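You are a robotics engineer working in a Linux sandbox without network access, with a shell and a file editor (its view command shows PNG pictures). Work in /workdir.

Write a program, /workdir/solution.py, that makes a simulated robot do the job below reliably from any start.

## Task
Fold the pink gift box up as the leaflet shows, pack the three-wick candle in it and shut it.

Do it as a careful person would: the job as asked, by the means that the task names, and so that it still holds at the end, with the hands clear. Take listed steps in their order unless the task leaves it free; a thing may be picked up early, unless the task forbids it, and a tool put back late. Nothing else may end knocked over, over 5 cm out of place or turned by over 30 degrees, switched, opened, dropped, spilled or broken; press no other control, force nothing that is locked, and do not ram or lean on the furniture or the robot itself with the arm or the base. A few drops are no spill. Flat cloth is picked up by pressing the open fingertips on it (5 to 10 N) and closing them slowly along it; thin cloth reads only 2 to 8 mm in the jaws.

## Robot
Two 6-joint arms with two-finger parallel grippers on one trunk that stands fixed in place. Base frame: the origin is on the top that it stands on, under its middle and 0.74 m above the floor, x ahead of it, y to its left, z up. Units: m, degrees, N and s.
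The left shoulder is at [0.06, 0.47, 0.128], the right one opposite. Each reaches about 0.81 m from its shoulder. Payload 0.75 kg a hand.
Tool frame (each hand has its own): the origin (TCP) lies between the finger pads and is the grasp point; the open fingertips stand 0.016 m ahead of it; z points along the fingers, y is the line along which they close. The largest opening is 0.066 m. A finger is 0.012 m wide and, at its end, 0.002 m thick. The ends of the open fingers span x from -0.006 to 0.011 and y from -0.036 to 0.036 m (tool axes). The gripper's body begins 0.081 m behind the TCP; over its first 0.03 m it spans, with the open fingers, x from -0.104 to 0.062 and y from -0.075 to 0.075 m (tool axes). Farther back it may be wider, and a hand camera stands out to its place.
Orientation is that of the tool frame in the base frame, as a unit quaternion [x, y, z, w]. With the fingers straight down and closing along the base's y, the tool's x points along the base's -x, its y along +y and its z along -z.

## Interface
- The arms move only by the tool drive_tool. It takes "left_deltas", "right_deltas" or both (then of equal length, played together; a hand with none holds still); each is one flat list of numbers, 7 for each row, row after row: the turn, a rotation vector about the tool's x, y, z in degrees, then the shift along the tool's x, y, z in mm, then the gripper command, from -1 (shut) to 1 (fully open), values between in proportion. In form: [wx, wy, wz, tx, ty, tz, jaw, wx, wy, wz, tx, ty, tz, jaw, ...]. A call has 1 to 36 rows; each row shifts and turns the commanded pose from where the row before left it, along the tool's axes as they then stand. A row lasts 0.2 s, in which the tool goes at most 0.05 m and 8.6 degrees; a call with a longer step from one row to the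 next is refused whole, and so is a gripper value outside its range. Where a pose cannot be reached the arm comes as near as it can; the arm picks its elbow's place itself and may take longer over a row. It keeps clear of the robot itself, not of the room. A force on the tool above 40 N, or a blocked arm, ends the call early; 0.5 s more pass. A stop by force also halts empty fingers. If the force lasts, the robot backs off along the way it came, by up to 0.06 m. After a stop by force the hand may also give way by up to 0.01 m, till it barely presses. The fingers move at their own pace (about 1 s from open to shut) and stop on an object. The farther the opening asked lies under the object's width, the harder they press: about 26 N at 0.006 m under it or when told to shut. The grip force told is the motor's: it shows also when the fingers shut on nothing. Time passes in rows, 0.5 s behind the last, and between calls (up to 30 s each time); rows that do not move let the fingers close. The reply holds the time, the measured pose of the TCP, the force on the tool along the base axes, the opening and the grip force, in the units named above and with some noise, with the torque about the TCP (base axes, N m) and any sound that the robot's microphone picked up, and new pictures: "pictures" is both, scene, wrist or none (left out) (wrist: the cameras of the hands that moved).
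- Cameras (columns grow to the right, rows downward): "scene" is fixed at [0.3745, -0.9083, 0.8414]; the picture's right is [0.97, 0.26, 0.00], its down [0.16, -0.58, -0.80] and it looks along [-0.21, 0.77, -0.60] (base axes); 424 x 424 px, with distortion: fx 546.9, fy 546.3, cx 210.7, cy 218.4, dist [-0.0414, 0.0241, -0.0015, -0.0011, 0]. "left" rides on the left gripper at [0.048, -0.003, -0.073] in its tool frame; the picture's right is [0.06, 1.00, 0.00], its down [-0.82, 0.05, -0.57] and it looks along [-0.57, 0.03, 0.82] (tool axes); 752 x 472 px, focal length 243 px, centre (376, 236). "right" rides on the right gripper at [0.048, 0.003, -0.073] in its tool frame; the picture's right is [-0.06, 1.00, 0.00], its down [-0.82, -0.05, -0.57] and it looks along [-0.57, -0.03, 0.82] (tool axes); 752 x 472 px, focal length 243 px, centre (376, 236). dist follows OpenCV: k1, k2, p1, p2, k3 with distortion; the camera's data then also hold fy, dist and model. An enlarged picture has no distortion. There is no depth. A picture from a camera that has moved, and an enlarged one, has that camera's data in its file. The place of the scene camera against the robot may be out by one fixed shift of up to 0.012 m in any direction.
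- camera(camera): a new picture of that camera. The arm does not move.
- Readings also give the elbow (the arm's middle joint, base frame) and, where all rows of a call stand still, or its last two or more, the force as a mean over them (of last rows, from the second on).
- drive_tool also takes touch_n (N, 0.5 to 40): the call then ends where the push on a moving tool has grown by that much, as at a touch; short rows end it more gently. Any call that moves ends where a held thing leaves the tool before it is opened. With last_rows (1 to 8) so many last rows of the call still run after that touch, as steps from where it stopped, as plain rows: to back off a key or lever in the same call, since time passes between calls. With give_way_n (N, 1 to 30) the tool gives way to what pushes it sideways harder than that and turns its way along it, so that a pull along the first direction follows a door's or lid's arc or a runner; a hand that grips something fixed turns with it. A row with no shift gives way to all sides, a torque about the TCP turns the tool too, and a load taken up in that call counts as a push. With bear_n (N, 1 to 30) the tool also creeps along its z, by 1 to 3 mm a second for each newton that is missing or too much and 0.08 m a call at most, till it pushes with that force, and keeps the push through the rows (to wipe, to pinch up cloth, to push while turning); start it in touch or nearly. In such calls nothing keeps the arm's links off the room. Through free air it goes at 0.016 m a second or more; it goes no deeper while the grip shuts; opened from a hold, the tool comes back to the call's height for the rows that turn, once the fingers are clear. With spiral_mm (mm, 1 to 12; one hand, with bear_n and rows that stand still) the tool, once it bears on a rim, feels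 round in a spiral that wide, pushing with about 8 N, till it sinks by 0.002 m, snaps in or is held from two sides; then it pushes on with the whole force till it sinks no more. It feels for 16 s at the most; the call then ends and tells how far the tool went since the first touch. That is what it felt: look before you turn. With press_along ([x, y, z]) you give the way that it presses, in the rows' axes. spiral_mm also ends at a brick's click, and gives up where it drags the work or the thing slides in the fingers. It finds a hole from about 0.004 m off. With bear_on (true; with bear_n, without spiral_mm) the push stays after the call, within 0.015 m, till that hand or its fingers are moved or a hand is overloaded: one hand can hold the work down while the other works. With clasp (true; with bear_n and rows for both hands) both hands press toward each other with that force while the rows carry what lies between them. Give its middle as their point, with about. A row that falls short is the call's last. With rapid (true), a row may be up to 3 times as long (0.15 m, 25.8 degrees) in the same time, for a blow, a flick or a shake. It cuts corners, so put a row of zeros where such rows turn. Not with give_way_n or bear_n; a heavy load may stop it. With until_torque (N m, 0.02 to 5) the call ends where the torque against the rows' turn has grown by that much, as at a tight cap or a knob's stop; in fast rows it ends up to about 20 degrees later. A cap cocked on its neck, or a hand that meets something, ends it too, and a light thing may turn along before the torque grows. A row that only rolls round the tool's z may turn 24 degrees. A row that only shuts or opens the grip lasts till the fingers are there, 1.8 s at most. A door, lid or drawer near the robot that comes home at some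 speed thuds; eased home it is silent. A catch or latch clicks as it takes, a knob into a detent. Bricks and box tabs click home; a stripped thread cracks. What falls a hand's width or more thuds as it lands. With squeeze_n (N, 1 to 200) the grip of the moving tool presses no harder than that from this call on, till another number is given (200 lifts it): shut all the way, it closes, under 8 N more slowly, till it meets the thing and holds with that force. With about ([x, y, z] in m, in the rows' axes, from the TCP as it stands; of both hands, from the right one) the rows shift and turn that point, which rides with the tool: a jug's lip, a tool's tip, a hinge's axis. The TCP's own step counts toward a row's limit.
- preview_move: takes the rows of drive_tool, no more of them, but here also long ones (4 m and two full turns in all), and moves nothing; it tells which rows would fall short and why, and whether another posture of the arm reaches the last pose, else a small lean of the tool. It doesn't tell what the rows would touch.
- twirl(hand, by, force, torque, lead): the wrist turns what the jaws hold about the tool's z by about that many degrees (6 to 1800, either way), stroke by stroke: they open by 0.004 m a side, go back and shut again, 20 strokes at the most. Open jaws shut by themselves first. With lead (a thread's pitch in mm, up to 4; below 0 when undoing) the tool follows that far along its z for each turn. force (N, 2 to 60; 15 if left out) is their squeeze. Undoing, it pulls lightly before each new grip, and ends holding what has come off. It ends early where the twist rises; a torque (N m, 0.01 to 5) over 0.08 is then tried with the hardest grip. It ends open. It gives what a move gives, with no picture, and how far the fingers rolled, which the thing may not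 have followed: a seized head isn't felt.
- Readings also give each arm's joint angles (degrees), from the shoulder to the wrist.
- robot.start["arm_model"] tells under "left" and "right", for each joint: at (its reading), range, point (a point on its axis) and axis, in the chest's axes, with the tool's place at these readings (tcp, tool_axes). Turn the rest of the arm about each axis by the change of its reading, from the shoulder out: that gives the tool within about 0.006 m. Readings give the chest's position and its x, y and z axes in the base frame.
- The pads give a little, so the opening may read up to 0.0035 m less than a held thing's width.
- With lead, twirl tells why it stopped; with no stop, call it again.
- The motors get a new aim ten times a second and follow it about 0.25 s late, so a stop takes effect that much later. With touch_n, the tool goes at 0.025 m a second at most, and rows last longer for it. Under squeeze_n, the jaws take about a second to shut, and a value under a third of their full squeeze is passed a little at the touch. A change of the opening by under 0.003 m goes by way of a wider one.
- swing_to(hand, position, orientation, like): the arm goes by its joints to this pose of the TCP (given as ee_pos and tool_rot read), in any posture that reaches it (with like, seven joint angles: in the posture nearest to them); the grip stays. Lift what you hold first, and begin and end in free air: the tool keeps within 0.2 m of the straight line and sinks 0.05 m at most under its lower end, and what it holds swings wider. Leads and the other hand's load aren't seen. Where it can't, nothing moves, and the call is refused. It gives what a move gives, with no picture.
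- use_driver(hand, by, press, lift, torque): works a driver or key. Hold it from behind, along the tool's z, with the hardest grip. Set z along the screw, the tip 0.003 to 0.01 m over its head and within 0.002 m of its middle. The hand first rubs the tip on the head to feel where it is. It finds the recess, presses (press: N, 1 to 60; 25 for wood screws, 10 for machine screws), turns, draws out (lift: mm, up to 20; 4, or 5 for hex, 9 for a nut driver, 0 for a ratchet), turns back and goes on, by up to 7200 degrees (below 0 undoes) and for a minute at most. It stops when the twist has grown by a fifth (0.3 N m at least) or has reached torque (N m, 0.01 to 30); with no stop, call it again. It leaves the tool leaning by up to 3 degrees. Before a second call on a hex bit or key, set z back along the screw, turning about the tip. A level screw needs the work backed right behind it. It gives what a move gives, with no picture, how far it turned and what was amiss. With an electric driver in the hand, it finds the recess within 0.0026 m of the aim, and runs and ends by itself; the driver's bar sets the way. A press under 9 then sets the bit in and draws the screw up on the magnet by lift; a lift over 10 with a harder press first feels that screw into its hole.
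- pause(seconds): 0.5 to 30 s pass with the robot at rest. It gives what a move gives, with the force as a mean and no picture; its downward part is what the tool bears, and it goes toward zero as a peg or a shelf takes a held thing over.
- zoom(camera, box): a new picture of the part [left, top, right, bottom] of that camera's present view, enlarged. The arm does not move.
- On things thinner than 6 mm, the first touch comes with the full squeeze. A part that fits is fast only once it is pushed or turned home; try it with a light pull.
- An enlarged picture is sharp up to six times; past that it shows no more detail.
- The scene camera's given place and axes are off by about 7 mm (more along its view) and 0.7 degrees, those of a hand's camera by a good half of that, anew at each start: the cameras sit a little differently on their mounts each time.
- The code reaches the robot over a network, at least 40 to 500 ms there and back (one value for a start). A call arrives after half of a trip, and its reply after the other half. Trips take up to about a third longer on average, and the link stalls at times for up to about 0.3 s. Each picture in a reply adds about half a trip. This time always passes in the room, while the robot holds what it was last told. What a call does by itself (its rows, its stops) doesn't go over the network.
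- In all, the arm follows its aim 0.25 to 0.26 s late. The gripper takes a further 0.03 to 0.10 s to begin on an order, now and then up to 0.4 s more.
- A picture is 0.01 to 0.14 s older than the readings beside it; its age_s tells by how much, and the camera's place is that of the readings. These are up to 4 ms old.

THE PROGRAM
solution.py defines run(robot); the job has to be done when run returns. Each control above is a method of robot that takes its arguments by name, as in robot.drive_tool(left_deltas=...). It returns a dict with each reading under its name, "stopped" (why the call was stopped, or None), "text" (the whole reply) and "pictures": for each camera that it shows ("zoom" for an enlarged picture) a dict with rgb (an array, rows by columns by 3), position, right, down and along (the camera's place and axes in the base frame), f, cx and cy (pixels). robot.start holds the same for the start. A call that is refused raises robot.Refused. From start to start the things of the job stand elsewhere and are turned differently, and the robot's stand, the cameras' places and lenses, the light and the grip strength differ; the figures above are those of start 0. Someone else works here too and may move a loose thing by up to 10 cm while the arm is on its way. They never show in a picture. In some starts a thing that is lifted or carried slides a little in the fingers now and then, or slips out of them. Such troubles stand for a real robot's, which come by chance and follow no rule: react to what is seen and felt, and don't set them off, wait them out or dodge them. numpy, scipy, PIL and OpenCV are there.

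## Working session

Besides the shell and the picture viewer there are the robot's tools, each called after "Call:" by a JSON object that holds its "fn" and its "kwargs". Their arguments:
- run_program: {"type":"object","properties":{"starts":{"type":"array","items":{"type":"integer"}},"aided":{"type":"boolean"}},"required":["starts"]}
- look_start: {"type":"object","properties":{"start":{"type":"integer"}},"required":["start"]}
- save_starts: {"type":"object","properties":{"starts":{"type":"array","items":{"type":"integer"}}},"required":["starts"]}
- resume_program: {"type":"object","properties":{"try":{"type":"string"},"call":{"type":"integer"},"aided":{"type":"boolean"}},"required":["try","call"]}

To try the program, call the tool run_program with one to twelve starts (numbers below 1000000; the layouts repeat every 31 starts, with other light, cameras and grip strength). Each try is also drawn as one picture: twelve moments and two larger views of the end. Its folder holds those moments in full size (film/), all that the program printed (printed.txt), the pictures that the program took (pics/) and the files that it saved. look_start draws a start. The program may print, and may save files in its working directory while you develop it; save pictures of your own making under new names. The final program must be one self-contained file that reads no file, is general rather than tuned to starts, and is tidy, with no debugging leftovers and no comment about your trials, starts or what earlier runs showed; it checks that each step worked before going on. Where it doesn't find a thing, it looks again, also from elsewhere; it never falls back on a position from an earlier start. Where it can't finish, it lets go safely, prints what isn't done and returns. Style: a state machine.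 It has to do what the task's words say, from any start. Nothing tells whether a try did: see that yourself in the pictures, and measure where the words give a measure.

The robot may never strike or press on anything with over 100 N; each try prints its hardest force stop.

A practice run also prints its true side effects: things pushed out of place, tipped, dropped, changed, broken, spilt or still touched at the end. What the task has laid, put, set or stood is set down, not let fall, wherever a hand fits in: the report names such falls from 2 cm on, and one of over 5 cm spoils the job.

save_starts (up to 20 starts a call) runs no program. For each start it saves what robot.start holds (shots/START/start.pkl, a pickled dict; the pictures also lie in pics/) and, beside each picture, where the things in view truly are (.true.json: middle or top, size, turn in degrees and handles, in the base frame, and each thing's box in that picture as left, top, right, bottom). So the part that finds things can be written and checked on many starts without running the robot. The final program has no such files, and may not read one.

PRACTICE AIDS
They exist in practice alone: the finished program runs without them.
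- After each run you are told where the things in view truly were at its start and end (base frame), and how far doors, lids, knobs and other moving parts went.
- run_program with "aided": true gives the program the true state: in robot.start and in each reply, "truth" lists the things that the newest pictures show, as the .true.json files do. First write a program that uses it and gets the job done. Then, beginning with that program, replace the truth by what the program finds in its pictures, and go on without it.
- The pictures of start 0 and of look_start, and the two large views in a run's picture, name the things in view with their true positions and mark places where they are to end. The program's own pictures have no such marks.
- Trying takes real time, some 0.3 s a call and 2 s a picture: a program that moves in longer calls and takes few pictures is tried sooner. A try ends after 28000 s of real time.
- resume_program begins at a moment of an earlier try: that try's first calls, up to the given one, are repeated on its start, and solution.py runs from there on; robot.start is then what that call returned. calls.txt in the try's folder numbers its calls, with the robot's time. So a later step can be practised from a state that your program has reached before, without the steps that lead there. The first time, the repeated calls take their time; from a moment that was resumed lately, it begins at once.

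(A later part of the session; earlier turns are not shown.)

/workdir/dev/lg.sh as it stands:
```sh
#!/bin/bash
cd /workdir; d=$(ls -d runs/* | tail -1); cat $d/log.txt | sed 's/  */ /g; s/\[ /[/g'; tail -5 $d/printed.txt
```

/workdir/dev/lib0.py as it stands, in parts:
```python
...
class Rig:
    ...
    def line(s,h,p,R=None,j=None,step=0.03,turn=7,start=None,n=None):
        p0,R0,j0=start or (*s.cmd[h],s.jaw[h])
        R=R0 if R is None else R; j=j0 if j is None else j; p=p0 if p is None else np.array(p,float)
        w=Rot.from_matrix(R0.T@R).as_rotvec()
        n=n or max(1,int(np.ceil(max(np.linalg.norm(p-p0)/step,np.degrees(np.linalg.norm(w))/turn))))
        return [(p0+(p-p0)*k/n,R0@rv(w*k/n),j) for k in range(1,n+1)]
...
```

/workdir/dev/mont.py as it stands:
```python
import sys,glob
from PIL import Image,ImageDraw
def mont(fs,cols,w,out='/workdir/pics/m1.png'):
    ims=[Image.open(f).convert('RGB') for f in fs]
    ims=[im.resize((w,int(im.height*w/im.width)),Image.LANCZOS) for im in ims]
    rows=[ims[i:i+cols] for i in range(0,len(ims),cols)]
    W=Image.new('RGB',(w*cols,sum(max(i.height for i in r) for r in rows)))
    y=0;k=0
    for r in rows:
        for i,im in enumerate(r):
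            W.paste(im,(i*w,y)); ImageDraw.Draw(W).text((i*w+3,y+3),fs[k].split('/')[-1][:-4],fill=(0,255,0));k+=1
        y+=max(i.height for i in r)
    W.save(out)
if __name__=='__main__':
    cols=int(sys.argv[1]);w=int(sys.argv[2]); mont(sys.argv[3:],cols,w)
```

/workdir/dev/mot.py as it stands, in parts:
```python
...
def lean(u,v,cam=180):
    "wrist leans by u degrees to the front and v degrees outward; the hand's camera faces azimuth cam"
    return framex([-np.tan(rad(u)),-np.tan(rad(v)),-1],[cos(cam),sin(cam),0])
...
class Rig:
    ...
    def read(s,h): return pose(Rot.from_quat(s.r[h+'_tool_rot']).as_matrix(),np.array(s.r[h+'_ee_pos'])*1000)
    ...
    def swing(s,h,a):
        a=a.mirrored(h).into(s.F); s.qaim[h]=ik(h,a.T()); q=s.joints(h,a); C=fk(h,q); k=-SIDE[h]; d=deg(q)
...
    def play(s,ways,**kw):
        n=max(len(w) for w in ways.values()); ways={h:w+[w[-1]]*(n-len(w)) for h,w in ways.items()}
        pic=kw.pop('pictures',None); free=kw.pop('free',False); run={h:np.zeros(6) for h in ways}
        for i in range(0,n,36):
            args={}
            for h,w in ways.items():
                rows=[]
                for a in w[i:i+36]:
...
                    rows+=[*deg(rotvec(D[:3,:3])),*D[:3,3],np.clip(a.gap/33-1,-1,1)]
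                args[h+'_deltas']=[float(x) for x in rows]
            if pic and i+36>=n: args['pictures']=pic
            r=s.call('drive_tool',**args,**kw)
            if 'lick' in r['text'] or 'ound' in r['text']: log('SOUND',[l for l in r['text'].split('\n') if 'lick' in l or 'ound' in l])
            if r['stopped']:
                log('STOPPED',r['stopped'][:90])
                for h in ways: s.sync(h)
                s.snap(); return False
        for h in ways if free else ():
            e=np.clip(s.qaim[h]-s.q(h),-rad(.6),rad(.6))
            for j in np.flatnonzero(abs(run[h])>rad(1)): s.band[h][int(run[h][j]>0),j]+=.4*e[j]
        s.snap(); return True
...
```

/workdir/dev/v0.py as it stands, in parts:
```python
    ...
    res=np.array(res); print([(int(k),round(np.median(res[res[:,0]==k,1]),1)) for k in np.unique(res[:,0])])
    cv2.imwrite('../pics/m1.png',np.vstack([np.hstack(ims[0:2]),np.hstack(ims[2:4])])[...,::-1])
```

```bash
cd /workdir; dev/lg.sh; d=$(ls -d runs/* | tail -1); python3 dev/mont.py 3 450 $d/pics/*zoom.png
```

```text
#5 hold l [16 -18 3] e [-3.6 1.7 -3.3] g66 |-0,1,2 y0 t0
#9 down -1.5 r [-75 112 4] e [-1.4 3.2 -0.1] g66 |-1,-0,2 y0 t0
#11 push -2.6 r [-76 99 4] e [-2.1 0.4 0.2] g66 |1,2,2 y-1 t0
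#12 9 r [-77 97 8] e [-3.3 -1.1 -4.5] g66 |1,3,2 y-1 t0
#13 18 r [-78 95 19] e [-3.7 -0.4 -3.2] g66 |2,3,2 y-2 t0
#14 27 r [-78 90 29] e [-3.5 -0.3 -2.4] g66 bearR30 |2,3,2 y-2 t0
#16 free r [-73 117 95] e [0.9 3.2 -0.6] g66 bearR10 |2,4,2 y-2 t0
#18 spat r [-79 127 36] e [1.1 -0.8 0.3] g66 bearR10 |0,0,2 y0 t0
#19 low r [-80 121 34] e [-0.1 -2. 2.8] g66 bearR10 |0,0,2 y0 t0
#20 in r [-88 87 32] e [-0.5 -0.5 0.7] g66 bearR10 |0,0,2 y0 t0
#21 in r [-93 76 32] e [0.9 3.7 -6.1] g66 bearR33 back2 |0,0,2 y0 t0
#22 under r [-94 68 31] e [-0.3 8. -11.3] g66 bearR34 back7 |0,0,2 y0 t0
#24 35 r [-82 67 32] e [-0.8 10.6 -20.1] g66 bearR37 back13 lid-6 |-0,1,2 y-1 t0
#25 55 r [-66 71 34] e [-8. 10.5 -23.3] g66 bearR39 back26 lid-24 |3,2,2 y-1 t0
#26 75 r [-49 75 37] e [-13.1 8.2 -16.6] g66 bearR34 back49 lid-57 |6,4,2 y-2 t0
#27 95 r [-32 78 38] e [-13.5 7.1 -9.8] g66 bearR27 back71 lid-83 |8,5,2 y-2 t0
```

View /workdir/pics/m1.png

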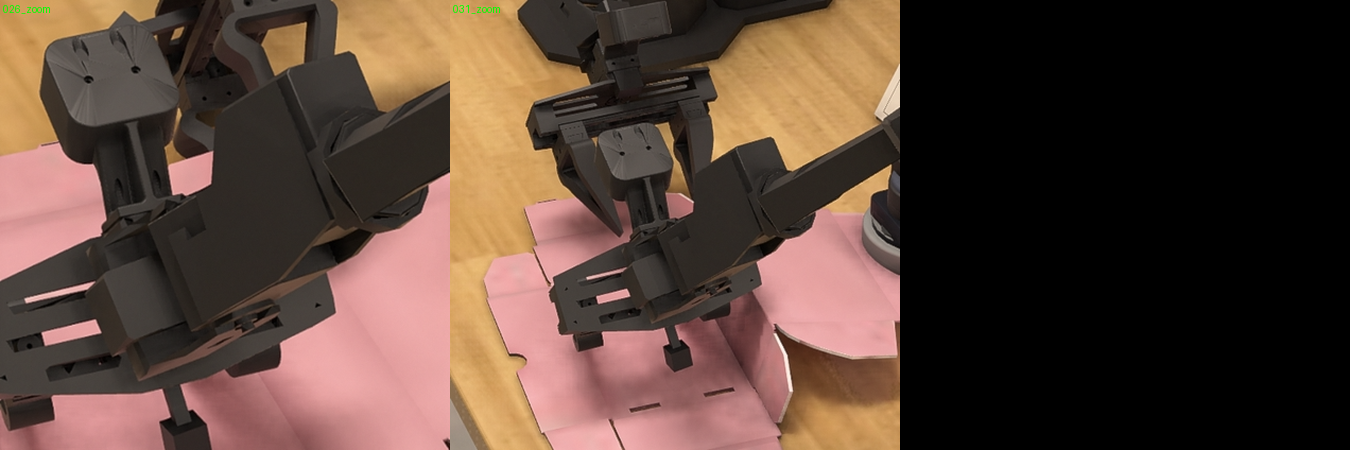

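```bash
cd /workdir/dev
cat > t.py <<'E'
exec(open('mot.py').read()); import json
ims=[]
X,Y=np.mgrid[-200:520:3.,-480:480:3.]
for s in range(31):
    st=pickle.load(open(f'../shots/{s}/start.pkl','rb')); out=np.zeros(X.shape+(3,),'u1')
    for cam in('scene','left','right'):
        pic=st['pictures'][cam]; d=np.stack([X,Y,0*X],-1)/1000-pic['position']; z=d@pic['along']
        u=pic['cx']+pic['f']*(d@pic['right'])/z; v=pic['cy']+pic['f']*(d@pic['down'])/z
        im=cv2.remap(pic['rgb'],u.astype('f4'),v.astype('f4'),cv2.INTER_LINEAR); ok=(z>0)&(im.max(-1)>out.max(-1)*(1.6 if cam!='scene' else 0))&(im.max(-1)>70); out[ok]=im[ok]
    for x in(0,200,300,400): cv2.line(out,(0,int((x+200)/3)),(999,int((x+200)/3)),(0,255,0) if x!=300 else (255,0,0),1)
    cv2.putText(out,str(s),(3,14),0,.5,(255,255,0)); ims.append(cv2.resize(out,(256,192),interpolation=cv2.INTER_AREA))
ims+= [ims[0]*0]*5
cv2.imwrite('../pics/m1.png',np.vstack([np.hstack(ims[i:i+6]) for i in range(0,36,6)])[...,::-1])
E
python3 t.py
```

```text
(no output)
```

View /workdir/pics/m1.png

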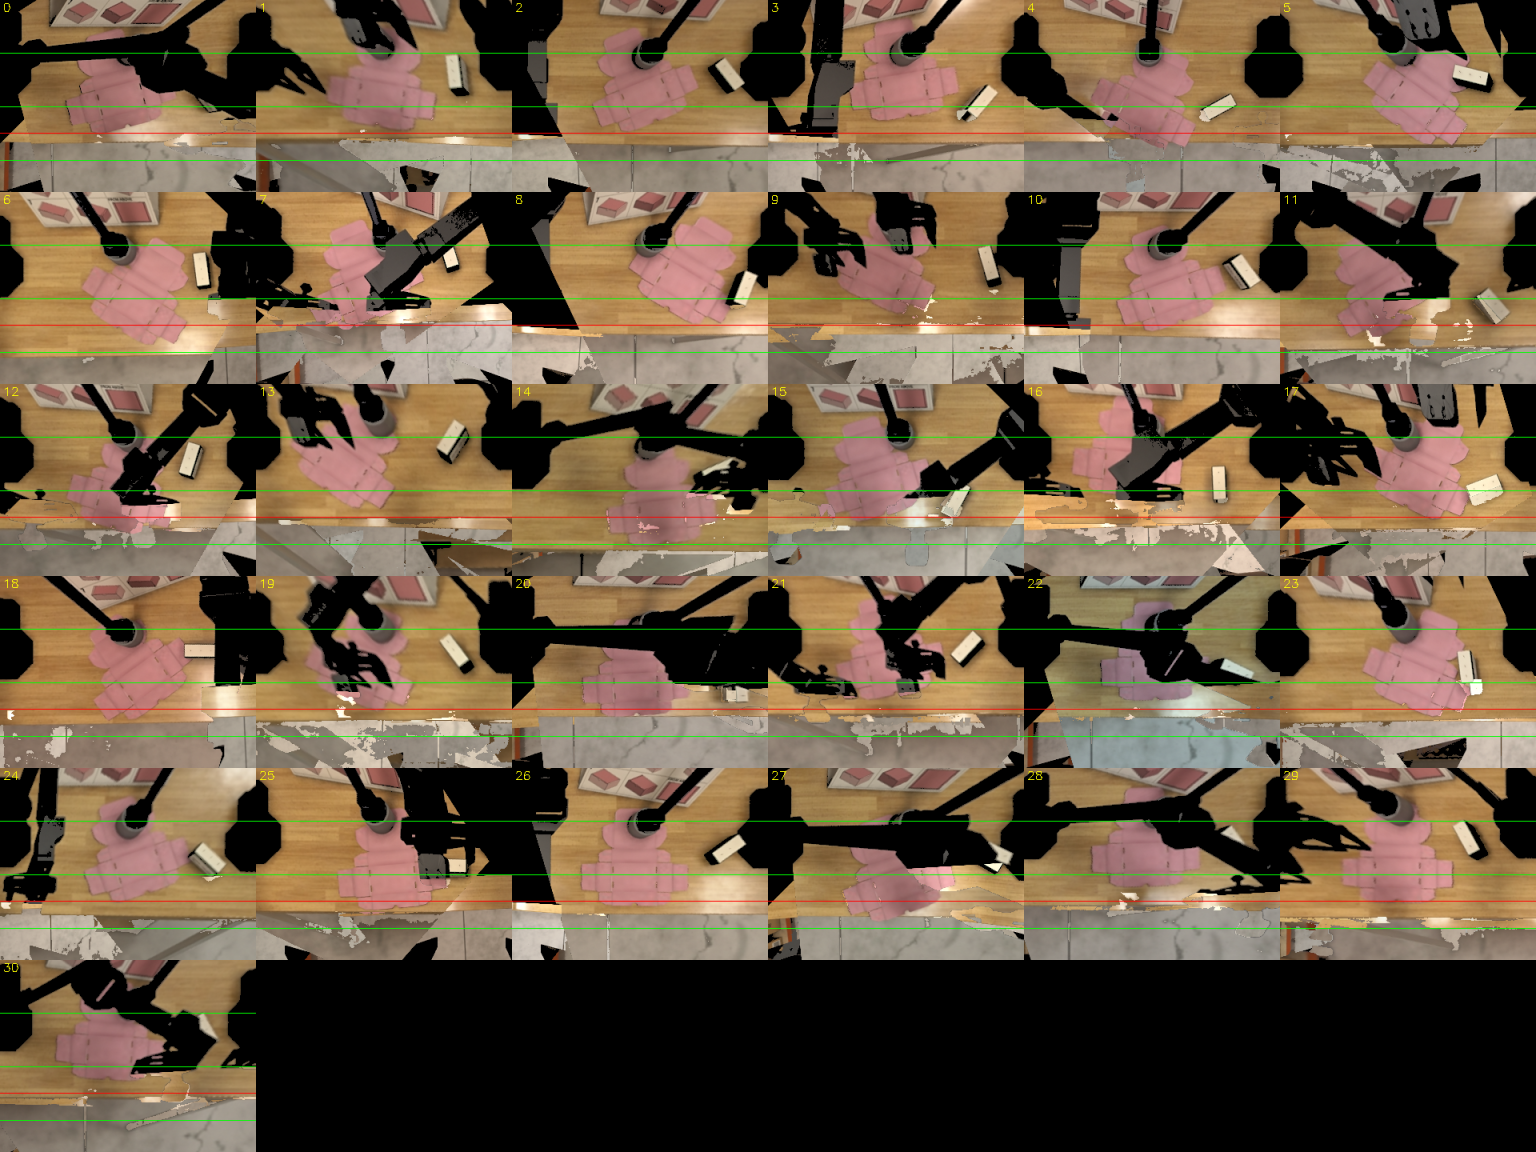

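```bash
cd /workdir; ls dev runs | head -100
```

```text
dev:
c29.py
cal.pkl
core.py
dry.py
e1.py
e2.py
e3.py
e4.py
e5.py
e6.py
e7.py
e8.py
e9.py
geo.py
lg.sh
lib0.py
mk.sh
mont.py
mot.py
qc.py
rect.py
rs.py
t.py
v0.py

runs:
002_start1
004_start7
005_start4
006_start4
007_start4
008_start4
009_start29
010_start29
011_start29
012_start29
013_start29
014_start29
015_start29
016_start29
017_start29
018_start29
019_start1
019_start29
019_start7
020_start29
021_start29
022_start29
023_start29
024_start29
```

```bash
cd /workdir/dev; cat mot.py; cat geo.py; cat c29.py; cat e8.py
```

```text
import numpy as np, cv2, pickle
from scipy.spatial.transform import Rotation as Rot
from scipy.optimize import least_squares
from scipy.ndimage import map_coordinates
np.set_printoptions(precision=1,suppress=True,linewidth=170)
L,R='left','right'; HANDS=(L,R); SIDE={L:1,R:-1}; OTHER={L:R,R:L}; TAG={L:'L',R:'R'}
rad,deg=np.radians,np.degrees
def sin(a): return np.sin(rad(a))
def cos(a): return np.cos(rad(a))
_log=None
def log(*a):
    global _log
    if _log is None: _log=open('log.txt','w')
    print(*a,file=_log,flush=True)
def unit(v):
    v=np.asarray(v,float); return v/np.linalg.norm(v)
def rv(v): return cv2.Rodrigues(np.asarray(v,float))[0]
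def rotvec(M): return Rot.from_matrix(M).as_rotvec()
def Rx(a): return rv([a,0,0])
def Ry(a): return rv([0,a,0])
def Rz(a): return rv([0,0,a])
def pose(M=np.eye(3),p=(0,0,0)):
    T=np.eye(4);T[:3,:3]=M;T[:3,3]=p;return T
def inv(T): return pose(T[:3,:3].T,-T[:3,:3].T@T[:3,3])
def app(T,P): return np.asarray(P,float)@T[:3,:3].T+T[:3,3]
def framex(z,x):
    z=unit(z); x=np.asarray(x,float); x=unit(x-z*(x@z)); return np.column_stack([x,np.cross(z,x),z])
TOOL=np.array([[0,0,1.],[0,1,0],[-1,0,0]]); TIP=np.array([4.5,0,16])
SH={h:np.array([60,470.*SIDE[h],128]) for h in HANDS}
def fk(h,q,full=False):
    M=Rz(q[0])@Ry(q[1]); e=SH[h]+M@[60,0,300]; M=M@Ry(q[2]-np.pi/2); w=e+M@[300,0,0]
    M=M@Rx(q[3])@Ry(q[4])@Rx(q[5]); T=pose(M@TOOL,w+M@[200,0,0])
    return (T,e,w) if full else T
def canon(h,a):
    s=-SIDE[h]; return rad([s*a[0],a[1],a[3],s*a[4],a[5],s*a[6]])
LO=rad([-175,-104,2,-175,-105,-175]);HI=rad([175,70,178,175,126,175])
def ik(h,T,near=None):
    M=T[:3,:3]; w=T[:3,3]-200*M[:,2]-SH[h]; hd=np.arctan2(w[1],w[0]); r=np.hypot(w[0],w[1]); U=np.hypot(60,300); a0=np.arctan2(60,300); d=min(np.hypot(r,w[2]),U+299.9)
    sh=np.arctan2(r,w[2])-np.arccos((U*U+d*d-9e4)/(2*U*d))-a0
    el=np.pi-np.arccos((U*U+9e4-d*d)/(2*U*300))+a0
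    M=(Rz(hd)@Ry(sh+el-np.pi/2)).T@M@TOOL.T; out=[]
    for s in(1,-1):
        out.append(np.array([hd,sh,el,np.arctan2(s*M[1,0],-s*M[2,0]),s*np.arccos(np.clip(M[0,0],-1,1)),np.arctan2(s*M[0,1],s*M[0,2])]))
    return min(out,key=lambda q:abs(q[3])) if near is None else min(out,key=lambda q:abs(q-near).sum())
BAND=rad([[-.2,-1.7,-.8,-.2,-.2,-.25],[.2,-.15,.3,.2,.3,.2]]); K=np.array([43,265,227,10.4,37,10.4])
def jac(h,q):
    T=fk(h,q); J=[]
    for d in np.eye(6):
        D=(fk(h,q+1e-5*d)-T)*1e5; W=D[:3,:3]@T[:3,:3].T; J.append([*app(D,TIP),W[2,1],W[0,2],W[1,0]])
    return np.array(J).T/1000
def lean(u,v,cam=180):
    "wrist leans by u degrees to the front and v degrees outward; the hand's camera faces azimuth cam"
    return framex([-np.tan(rad(u)),-np.tan(rad(v)),-1],[cos(cam),sin(cam),0])
MIRROR=np.diag([1.,-1,1])
class Aim:
    def __init__(s,p,M,gap,f=(0,0,0),m=(0,0,0)): s.m=np.array(m,float); s.p=np.array(p,float); s.M=M; s.gap=gap; s.f=np.array(f,float)
    def T(s): return pose(s.M,s.p-s.M@TIP)
    def but(s,**kw): return Aim(**{**vars(s),**kw})
    def by(s,*d): return s.but(p=s.p+d)
    def toward(s,o,t): return Aim(s.p+(o.p-s.p)*t,s.M@rv(rotvec(s.M.T@o.M)*t),s.gap+(o.gap-s.gap)*t,s.f+(o.f-s.f)*t,s.m+(o.m-s.m)*t)
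    def mirrored(s,h): return s if h==L else Aim(MIRROR@s.p,MIRROR@s.M@MIRROR,s.gap,MIRROR@s.f,-MIRROR@s.m)
    def into(s,F): return Aim(app(F,s.p),F[:3,:3]@s.M,s.gap,F[:3,:3]@s.f,F[:3,:3]@s.m)
NAMES={'front wall':'front','back wall':'back','lid':'lid','tuck flap':'tuck'}
for a,b in(('right','L'),('left','R')):
    for c,d in(('front ear','fear'),('back ear','bear'),('lid wing','wing'),('outer wall','outer'),('wall top','top'),('inner wall','inner')): NAMES[a+' '+c]=d+b
class Rig:
    def __init__(s,robot):
        s.robot=robot; s.r=dict(robot.start); s.F=np.eye(4); s.ang={}; s.n=0
        s.dq={h:np.zeros(6) for h in HANDS}; s.sh={h:np.zeros(3) for h in HANDS}
        s.cmd={}; s.aim={}; s.qaim={}; s.lead={}; s.band={h:BAND.copy() for h in HANDS}
    def sync(s,h):
        T=s.true(h); s.cmd[h]=s.read(h); s.qaim[h]=s.q(h); s.lead[h]=np.full(6,.5)
        s.aim[h]=Aim(app(T,TIP),T[:3,:3],s.aim[h].gap if h in s.aim else min(66,s.r[h+'_opening']*1000))
    def read(s,h): return pose(Rot.from_quat(s.r[h+'_tool_rot']).as_matrix(),np.array(s.r[h+'_ee_pos'])*1000)
    def q(s,h): return ik(h,s.read(h),canon(h,s.r[h+'_joint angles']))
    def true(s,h): return pose(p=s.sh[h])@fk(h,s.q(h)+s.dq[h])
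    def joints(s,h,a): return ik(h,pose(p=-s.sh[h])@a.T(),s.qaim[h]+s.dq[h])-s.dq[h]
    def call(s,name,**kw):
        r=getattr(s.robot,name)(**kw); s.r={**s.r,'stopped':None,**r}; s.n+=1
        for t in r.get('truth',[]):
            k=t['name'].replace('pink gift box ','')
            if k in NAMES: s.ang[NAMES[k]]=t['now']
            elif k=='pink gift box': s.box=t
            elif 'candle' in k: s.candle=t
        return r
    def swing(s,h,a):
        a=a.mirrored(h).into(s.F); s.qaim[h]=ik(h,a.T()); q=s.joints(h,a); C=fk(h,q); k=-SIDE[h]; d=deg(q)
        s.call('swing_to',hand=h,like=[float(x) for x in(k*d[0],d[1],0,d[2],k*d[3],d[4],k*d[5])],position=list(C[:3,3]/1000),orientation=list(Rot.from_matrix(C[:3,:3]).as_quat()))
        s.cmd[h]=C; s.qaim[h]=q; s.lead[h][:]=.5; s.aim[h]=a.but(gap=s.aim[h].gap); s.snap()
    def play(s,ways,**kw):
        n=max(len(w) for w in ways.values()); ways={h:w+[w[-1]]*(n-len(w)) for h,w in ways.items()}
        pic=kw.pop('pictures',None); free=kw.pop('free',False); run={h:np.zeros(6) for h in ways}
        for i in range(0,n,36):
            args={}
            for h,w in ways.items():
                rows=[]
                for a in w[i:i+36]:
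                    q=s.joints(h,a); d=q-s.qaim[h]; s.lead[h]=np.clip(s.lead[h]+d/rad(.12),0,1); run[h]=np.where(d*run[h]<0,0,run[h])+d; s.qaim[h]=q; s.aim[h]=a; lo,hi=s.band[h]
                    C=fk(h,q+lo+(hi-lo)*s.lead[h]+jac(h,q).T@np.r_[a.f,a.m]/K); D=inv(s.cmd[h])@C; s.cmd[h]=C
                    rows+=[*deg(rotvec(D[:3,:3])),*D[:3,3],np.clip(a.gap/33-1,-1,1)]
                args[h+'_deltas']=[float(x) for x in rows]
            if pic and i+36>=n: args['pictures']=pic
            r=s.call('drive_tool',**args,**kw)
            if 'lick' in r['text'] or 'ound' in r['text']: log('SOUND',[l for l in r['text'].split('\n') if 'lick' in l or 'ound' in l])
            if r['stopped']:
                log('STOPPED',r['stopped'][:90])
                for h in ways: s.sync(h)
                s.snap(); return False
        for h in ways if free else ():
            e=np.clip(s.qaim[h]-s.q(h),-rad(.6),rad(.6))
            for j in np.flatnonzero(abs(run[h])>rad(1)): s.band[h][int(run[h][j]>0),j]+=.4*e[j]
        s.snap(); return True
    def move(s,h,*aims,**kw):
        "through free air, easing in at the end"
        w=s.path(h,aims,30,7); A=w[-2] if len(w)>1 else s.aim[h]
        return s.play({h:w[:-1]+[A.toward(w[-1],t) for t in(.6,.9,1)]},free=True,**kw)
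    def touch(s,h,a,deepest=7):
        "goes down from the aim till the fingertip stands; gives how far above the aim that was"
        z=0
        while True:
            s.go(h,a.by(0,0,z).but(f=(0,0,-5)),step=4); now=s.tip(h)[2]-a.p[2]
            if now>z-1.2 or now<-deepest: return now
            z=now
    def path(s,h,aims,step=25,turn=6):
        A=s.aim[h]; out=[]
        for B in aims:
            B=B.mirrored(h).into(s.F)
            n=int(np.ceil(max(1,np.linalg.norm(B.f-A.f)/2,np.linalg.norm(B.p-A.p)/step,abs(B.gap-A.gap)/max(step/2,5),deg(np.linalg.norm(rotvec(A.M.T@B.M)))/turn)))
            out+=[A.toward(B,k/n) for k in range(1,n+1)]; A=B
        return out
    def go(s,h,*aims,step=25,turn=6,**kw): return s.play({h:s.path(h,aims,step,turn)},**kw)
    def work(s,h,*aims,step=8,turn=4,**kw):
        "moves one hand while the other, which holds the card down, takes up its push"
        w=s.path(h,aims,step,turn); o=s.aim[OTHER[h]]; held=[]
        for a in w:
            f=-.8*a.f*[1,1,0]; held.append(o.but(f=[*f[:2],o.f[2]],m=[0,0,np.cross(a.p-o.p,f)[2]]))
        return s.play({h:w,OTHER[h]:held},**kw)
    def both(s,left,right,step=25,turn=6,**kw): return s.play({L:s.path(L,left,step,turn),R:s.path(R,right,step,turn)},**kw)
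    def now(s,h): return s.aim[h].into(inv(s.F)).mirrored(h)
    def tip(s,h): return app(inv(s.F)@s.true(h),TIP)*[1,SIDE[h],1]
    def frame(s):
        b=s.box; s.F=pose(Rz(rad(b['yaw']-90)),[b['centre'][0]*1000,b['centre'][1]*1000,0])
    def show(s,h,tag='',only=None):
        p=s.tip(h); b=s.box; d=app(inv(s.F),np.array(b['centre'])*1000)
        log(f"#{s.n} {tag} {h[0]}",p.round(0).astype(int),'e',p-s.now(h).p,f"g{s.r[h+'_opening']*1000:.0f}",' '.join(f'{k}{v:.0f}' for k,v in s.ang.items() if abs(v)>.9 and(only is None or any(o in k for o in only.split()))),
            f"|{d[0]:.0f},{d[1]:.0f},{d[2]:.0f} y{b['yaw']-90-deg(np.arctan2(s.F[1,0],s.F[0,0])):.0f} t{b['tilt']}")
    def zoomat(g,P,half):
        if not hasattr(g,'scene'): g.scene=g.robot.start['pictures'].get('scene') or g.call('camera',camera='scene')['pictures']['scene']
        pic=g.scene; d=app(g.F,P)/1000-pic['position']; z=d@pic['along']; u=pic['cx']+pic['f']*(d@pic['right'])/z; v=pic['cy']+pic['f']*(d@pic['down'])/z
        h=min(half/1000*pic['f']/z,211);u=np.clip(u,h,423-h);v=np.clip(v,h,423-h)
        return g.call('zoom',camera='scene',box=[int(u-h),int(v-h),int(u+h),int(v+h)])['pictures']['zoom']
    def expect(s,**ang):
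        if 'Fake' in type(s.robot).__name__: s.robot.expect(s,ang)
    def snap(s):
        if 'Fake' in type(s.robot).__name__: return
        d={k:v for k,v in vars(s).items() if k not in('robot','r','scene')}; d['aim']={h:vars(a) for h,a in s.aim.items()}
        with open('snaps.pkl','ab') as f: pickle.dump(d,f)
def resume(robot):
    import base64
    g=Rig(robot); d=pickle.loads(base64.b64decode(STATE)); d['aim']={h:Aim(**a) for h,a in d['aim'].items()}; vars(g).update(d)
    if 'Fake' in type(robot).__name__:
        robot.n=g.n; robot.ang=dict(g.ang); robot.q=dict(g.qaim); BOX[:]=g.box['centre']
    return g
# name: parent, a point of the hinge, the way the flat panel points from it, outline of the flat panel
def _panels():
    notch=[(106,11),(101,9.5),(97.5,6),(96,0),(97.5,-6),(101,-9.5),(106,-11)]
    tuck=[(-211.7,73.3),(-236,73.3),(-244,71.5),(-251.5,66.5),(-256,60),(-258,52)]
    P={'base':(None,(0,0),(1,0),[(54,88.3),(-54,88.3),(-54,-88.3),(54,-88.3)]),
       'front':('base',(54,0),(1,0),[(54,-85.3),(106,-85.3),*notch[::-1],(106,85.3),(54,85.3)]),
       'back':('base',(-54,0),(-1,0),[(-54,85.3),(-107,85.3),(-107,-85.3),(-54,-85.3)]),
       'lid':('back',(-107,0),(-1,0),[(-107,77),(-211.7,77),(-211.7,-77),(-107,-77)]),
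       'tuck':('lid',(-211.7,0),(-1,0),tuck+[(u,-v) for u,v in tuck[::-1]])}
    ear=[(56.5,85),(103.8,85),(102.3,109),(88.3,134),(60,134),(56.5,130.5)]
    for s,n in((1,'L'),(-1,'R')):
        side={'fear':('front',85,ear),'bear':('back',85,[(-u,v) for u,v in ear[::-1]]),
              'wing':('lid',77,[(-109.5,77),(-110.5,85),(-114,92),(-120,99),(-128,106),(-140,114),(-153,121.3),(-189,121.3),(-204.5,77)]),
              'outer':('base',88.3,[(55,88.3),(55,141.3),(-55,141.3),(-55,88.3)]),
              'top':('outer'+n,141.3,[(50.5,141.3),(50.5,148.1),(-50.5,148.1),(-50.5,141.3)]),
              'inner':('top'+n,148.1,[(50.5,148.1),(48,198),(-48,198),(-50.5,148.1)])}
        for k,(parent,v0,line) in side.items(): P[k+n]=(parent,(0,v0*s),(0,s),[(u,v*s) for u,v in line[::s]])
    return P
PANELS=_panels(); HINGES=list(PANELS)[1:]
def folded(angles):
    T={'base':np.eye(4)}
    for k in HINGES:
        parent,h,d,_=PANELS[k]; h=np.array([*h,1.5]); R=rv(np.array([d[1],-d[0],0])*rad(angles.get(k,0)))
        T[k]=T[parent]@pose(R,h-R@h)
    return T
CAL29=[([0.0221934,0.01799,-0.0202644,-0.0236154,0.0730581,0.0086813],[7.465,0.997,1.294]),([-0.00007,-0.004422,0.004529,-0.00003,-0.004572,-0.015071],[-1.74,1.378,-1.357])]
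HOME=Aim((230,220,150),lean(0,15),66)
def setup(robot):
    g=Rig(robot)
    for h,(a,b) in zip(HANDS,CAL29): g.dq[h]=np.array(a); g.sh[h]=np.array(b); g.sync(h)
    for h in HANDS: g.swing(h,HOME)
    g.call('camera',camera='scene'); g.frame()
    return g
def hold(g,h,u,v,M=lean(0,40,90),gap=66,N=9):
    a=Aim((u,v,6.5),M,gap); g.go(h,a.by(0,0,50)); g.go(h,a,a.but(f=(0,0,-N)),step=12)
def finger(p,M,gap,d,f=(0,0,0)):
    "aim at which the fingertip on the side d has its lowest corner at p"
    s=np.sign(M[:,1]@d); return Aim(np.array(p,float)-M[:,1]*s*gap/2+M[:,0]*5.5*np.sign(M[2,0])*(abs(M[2,0])>.05),M,gap,f)
def prise(g,h,u,edge,path,F=3.5):
    M=lean(0,10,0); P=lambda v,w,f=(0,0,0):finger((u,v,w),M,66,(0,1,0),f)
    g.swing(h,P(edge+7,100)); g.move(h,P(edge+7,6))
    z=g.touch(h,P(edge+7,1))+1; g.show(h,f'down {z:.1f}')
    g.go(h,P(edge+4,z)); g.work(h,P(edge-3,z,(0,-F,0)),step=2); d=g.tip(h)[1]-g.now(h).p[1]-3; g.show(h,f'push {d:.1f}')
    for v,w in path:
        g.work(h,P(v+d,z+w,(0,-F,-F*w/(v-85)*.5)),step=2,pictures='scene'); g.show(h,round(w))
    v,w=path[-1]; g.work(h,P(v+2+d,z+w),P(edge+10,z+w*.6)); g.go(h,P(edge+12,90),pictures='scene'); g.show(h,'free')
    return z
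def run(robot):
    g=setup(robot)
    hold(g,L,20,-20,lean(0,45,90),N=11); g.show(L,'hold'); g.frame()
    prise(g,R,-74,134,[(85+49*cos(a),49*sin(a)) for a in(10,22,34)])
    if g.ang.get('bearR',9)<6: return
    g.frame(); M=lean(0,58,0); P=lambda u,v,w,f=(0,0,0):finger((u,v,w),M,66,(0,1,0),f)
    g.swing(R,P(-80,140,100)); g.move(R,P(-80,145,8)); g.show(R,'spat')
    g.go(R,P(-80,140,3),step=3); g.show(R,'low')
    g.go(R,P(-82,125,3),P(-88,105,3),step=4,pictures='scene'); g.show(R,'in')
    g.go(R,P(-92,95,5),P(-94,90,10),step=3,pictures='scene'); g.show(R,'in')
    g.go(R,P(-94,78,14),step=3,pictures='scene'); g.expect(back=17); g.show(R,'under')
    g.zoomat((-90,-80,40),100)
    for a in(35,55,75,95):
        M=lean(0,58,0)@Rz(-rad(min(90,(a-17)*1.3))); r=42
        g.work(R,finger((-54-r*cos(a)-1.5*sin(a),74,1.5+r*sin(a)-1.5*cos(a)),M,66,(-sin(a),0,-cos(a))),step=4,pictures='scene'); g.expect(back=a); g.show(R,a)
    g.zoomat((-50,-40,80),170)
```

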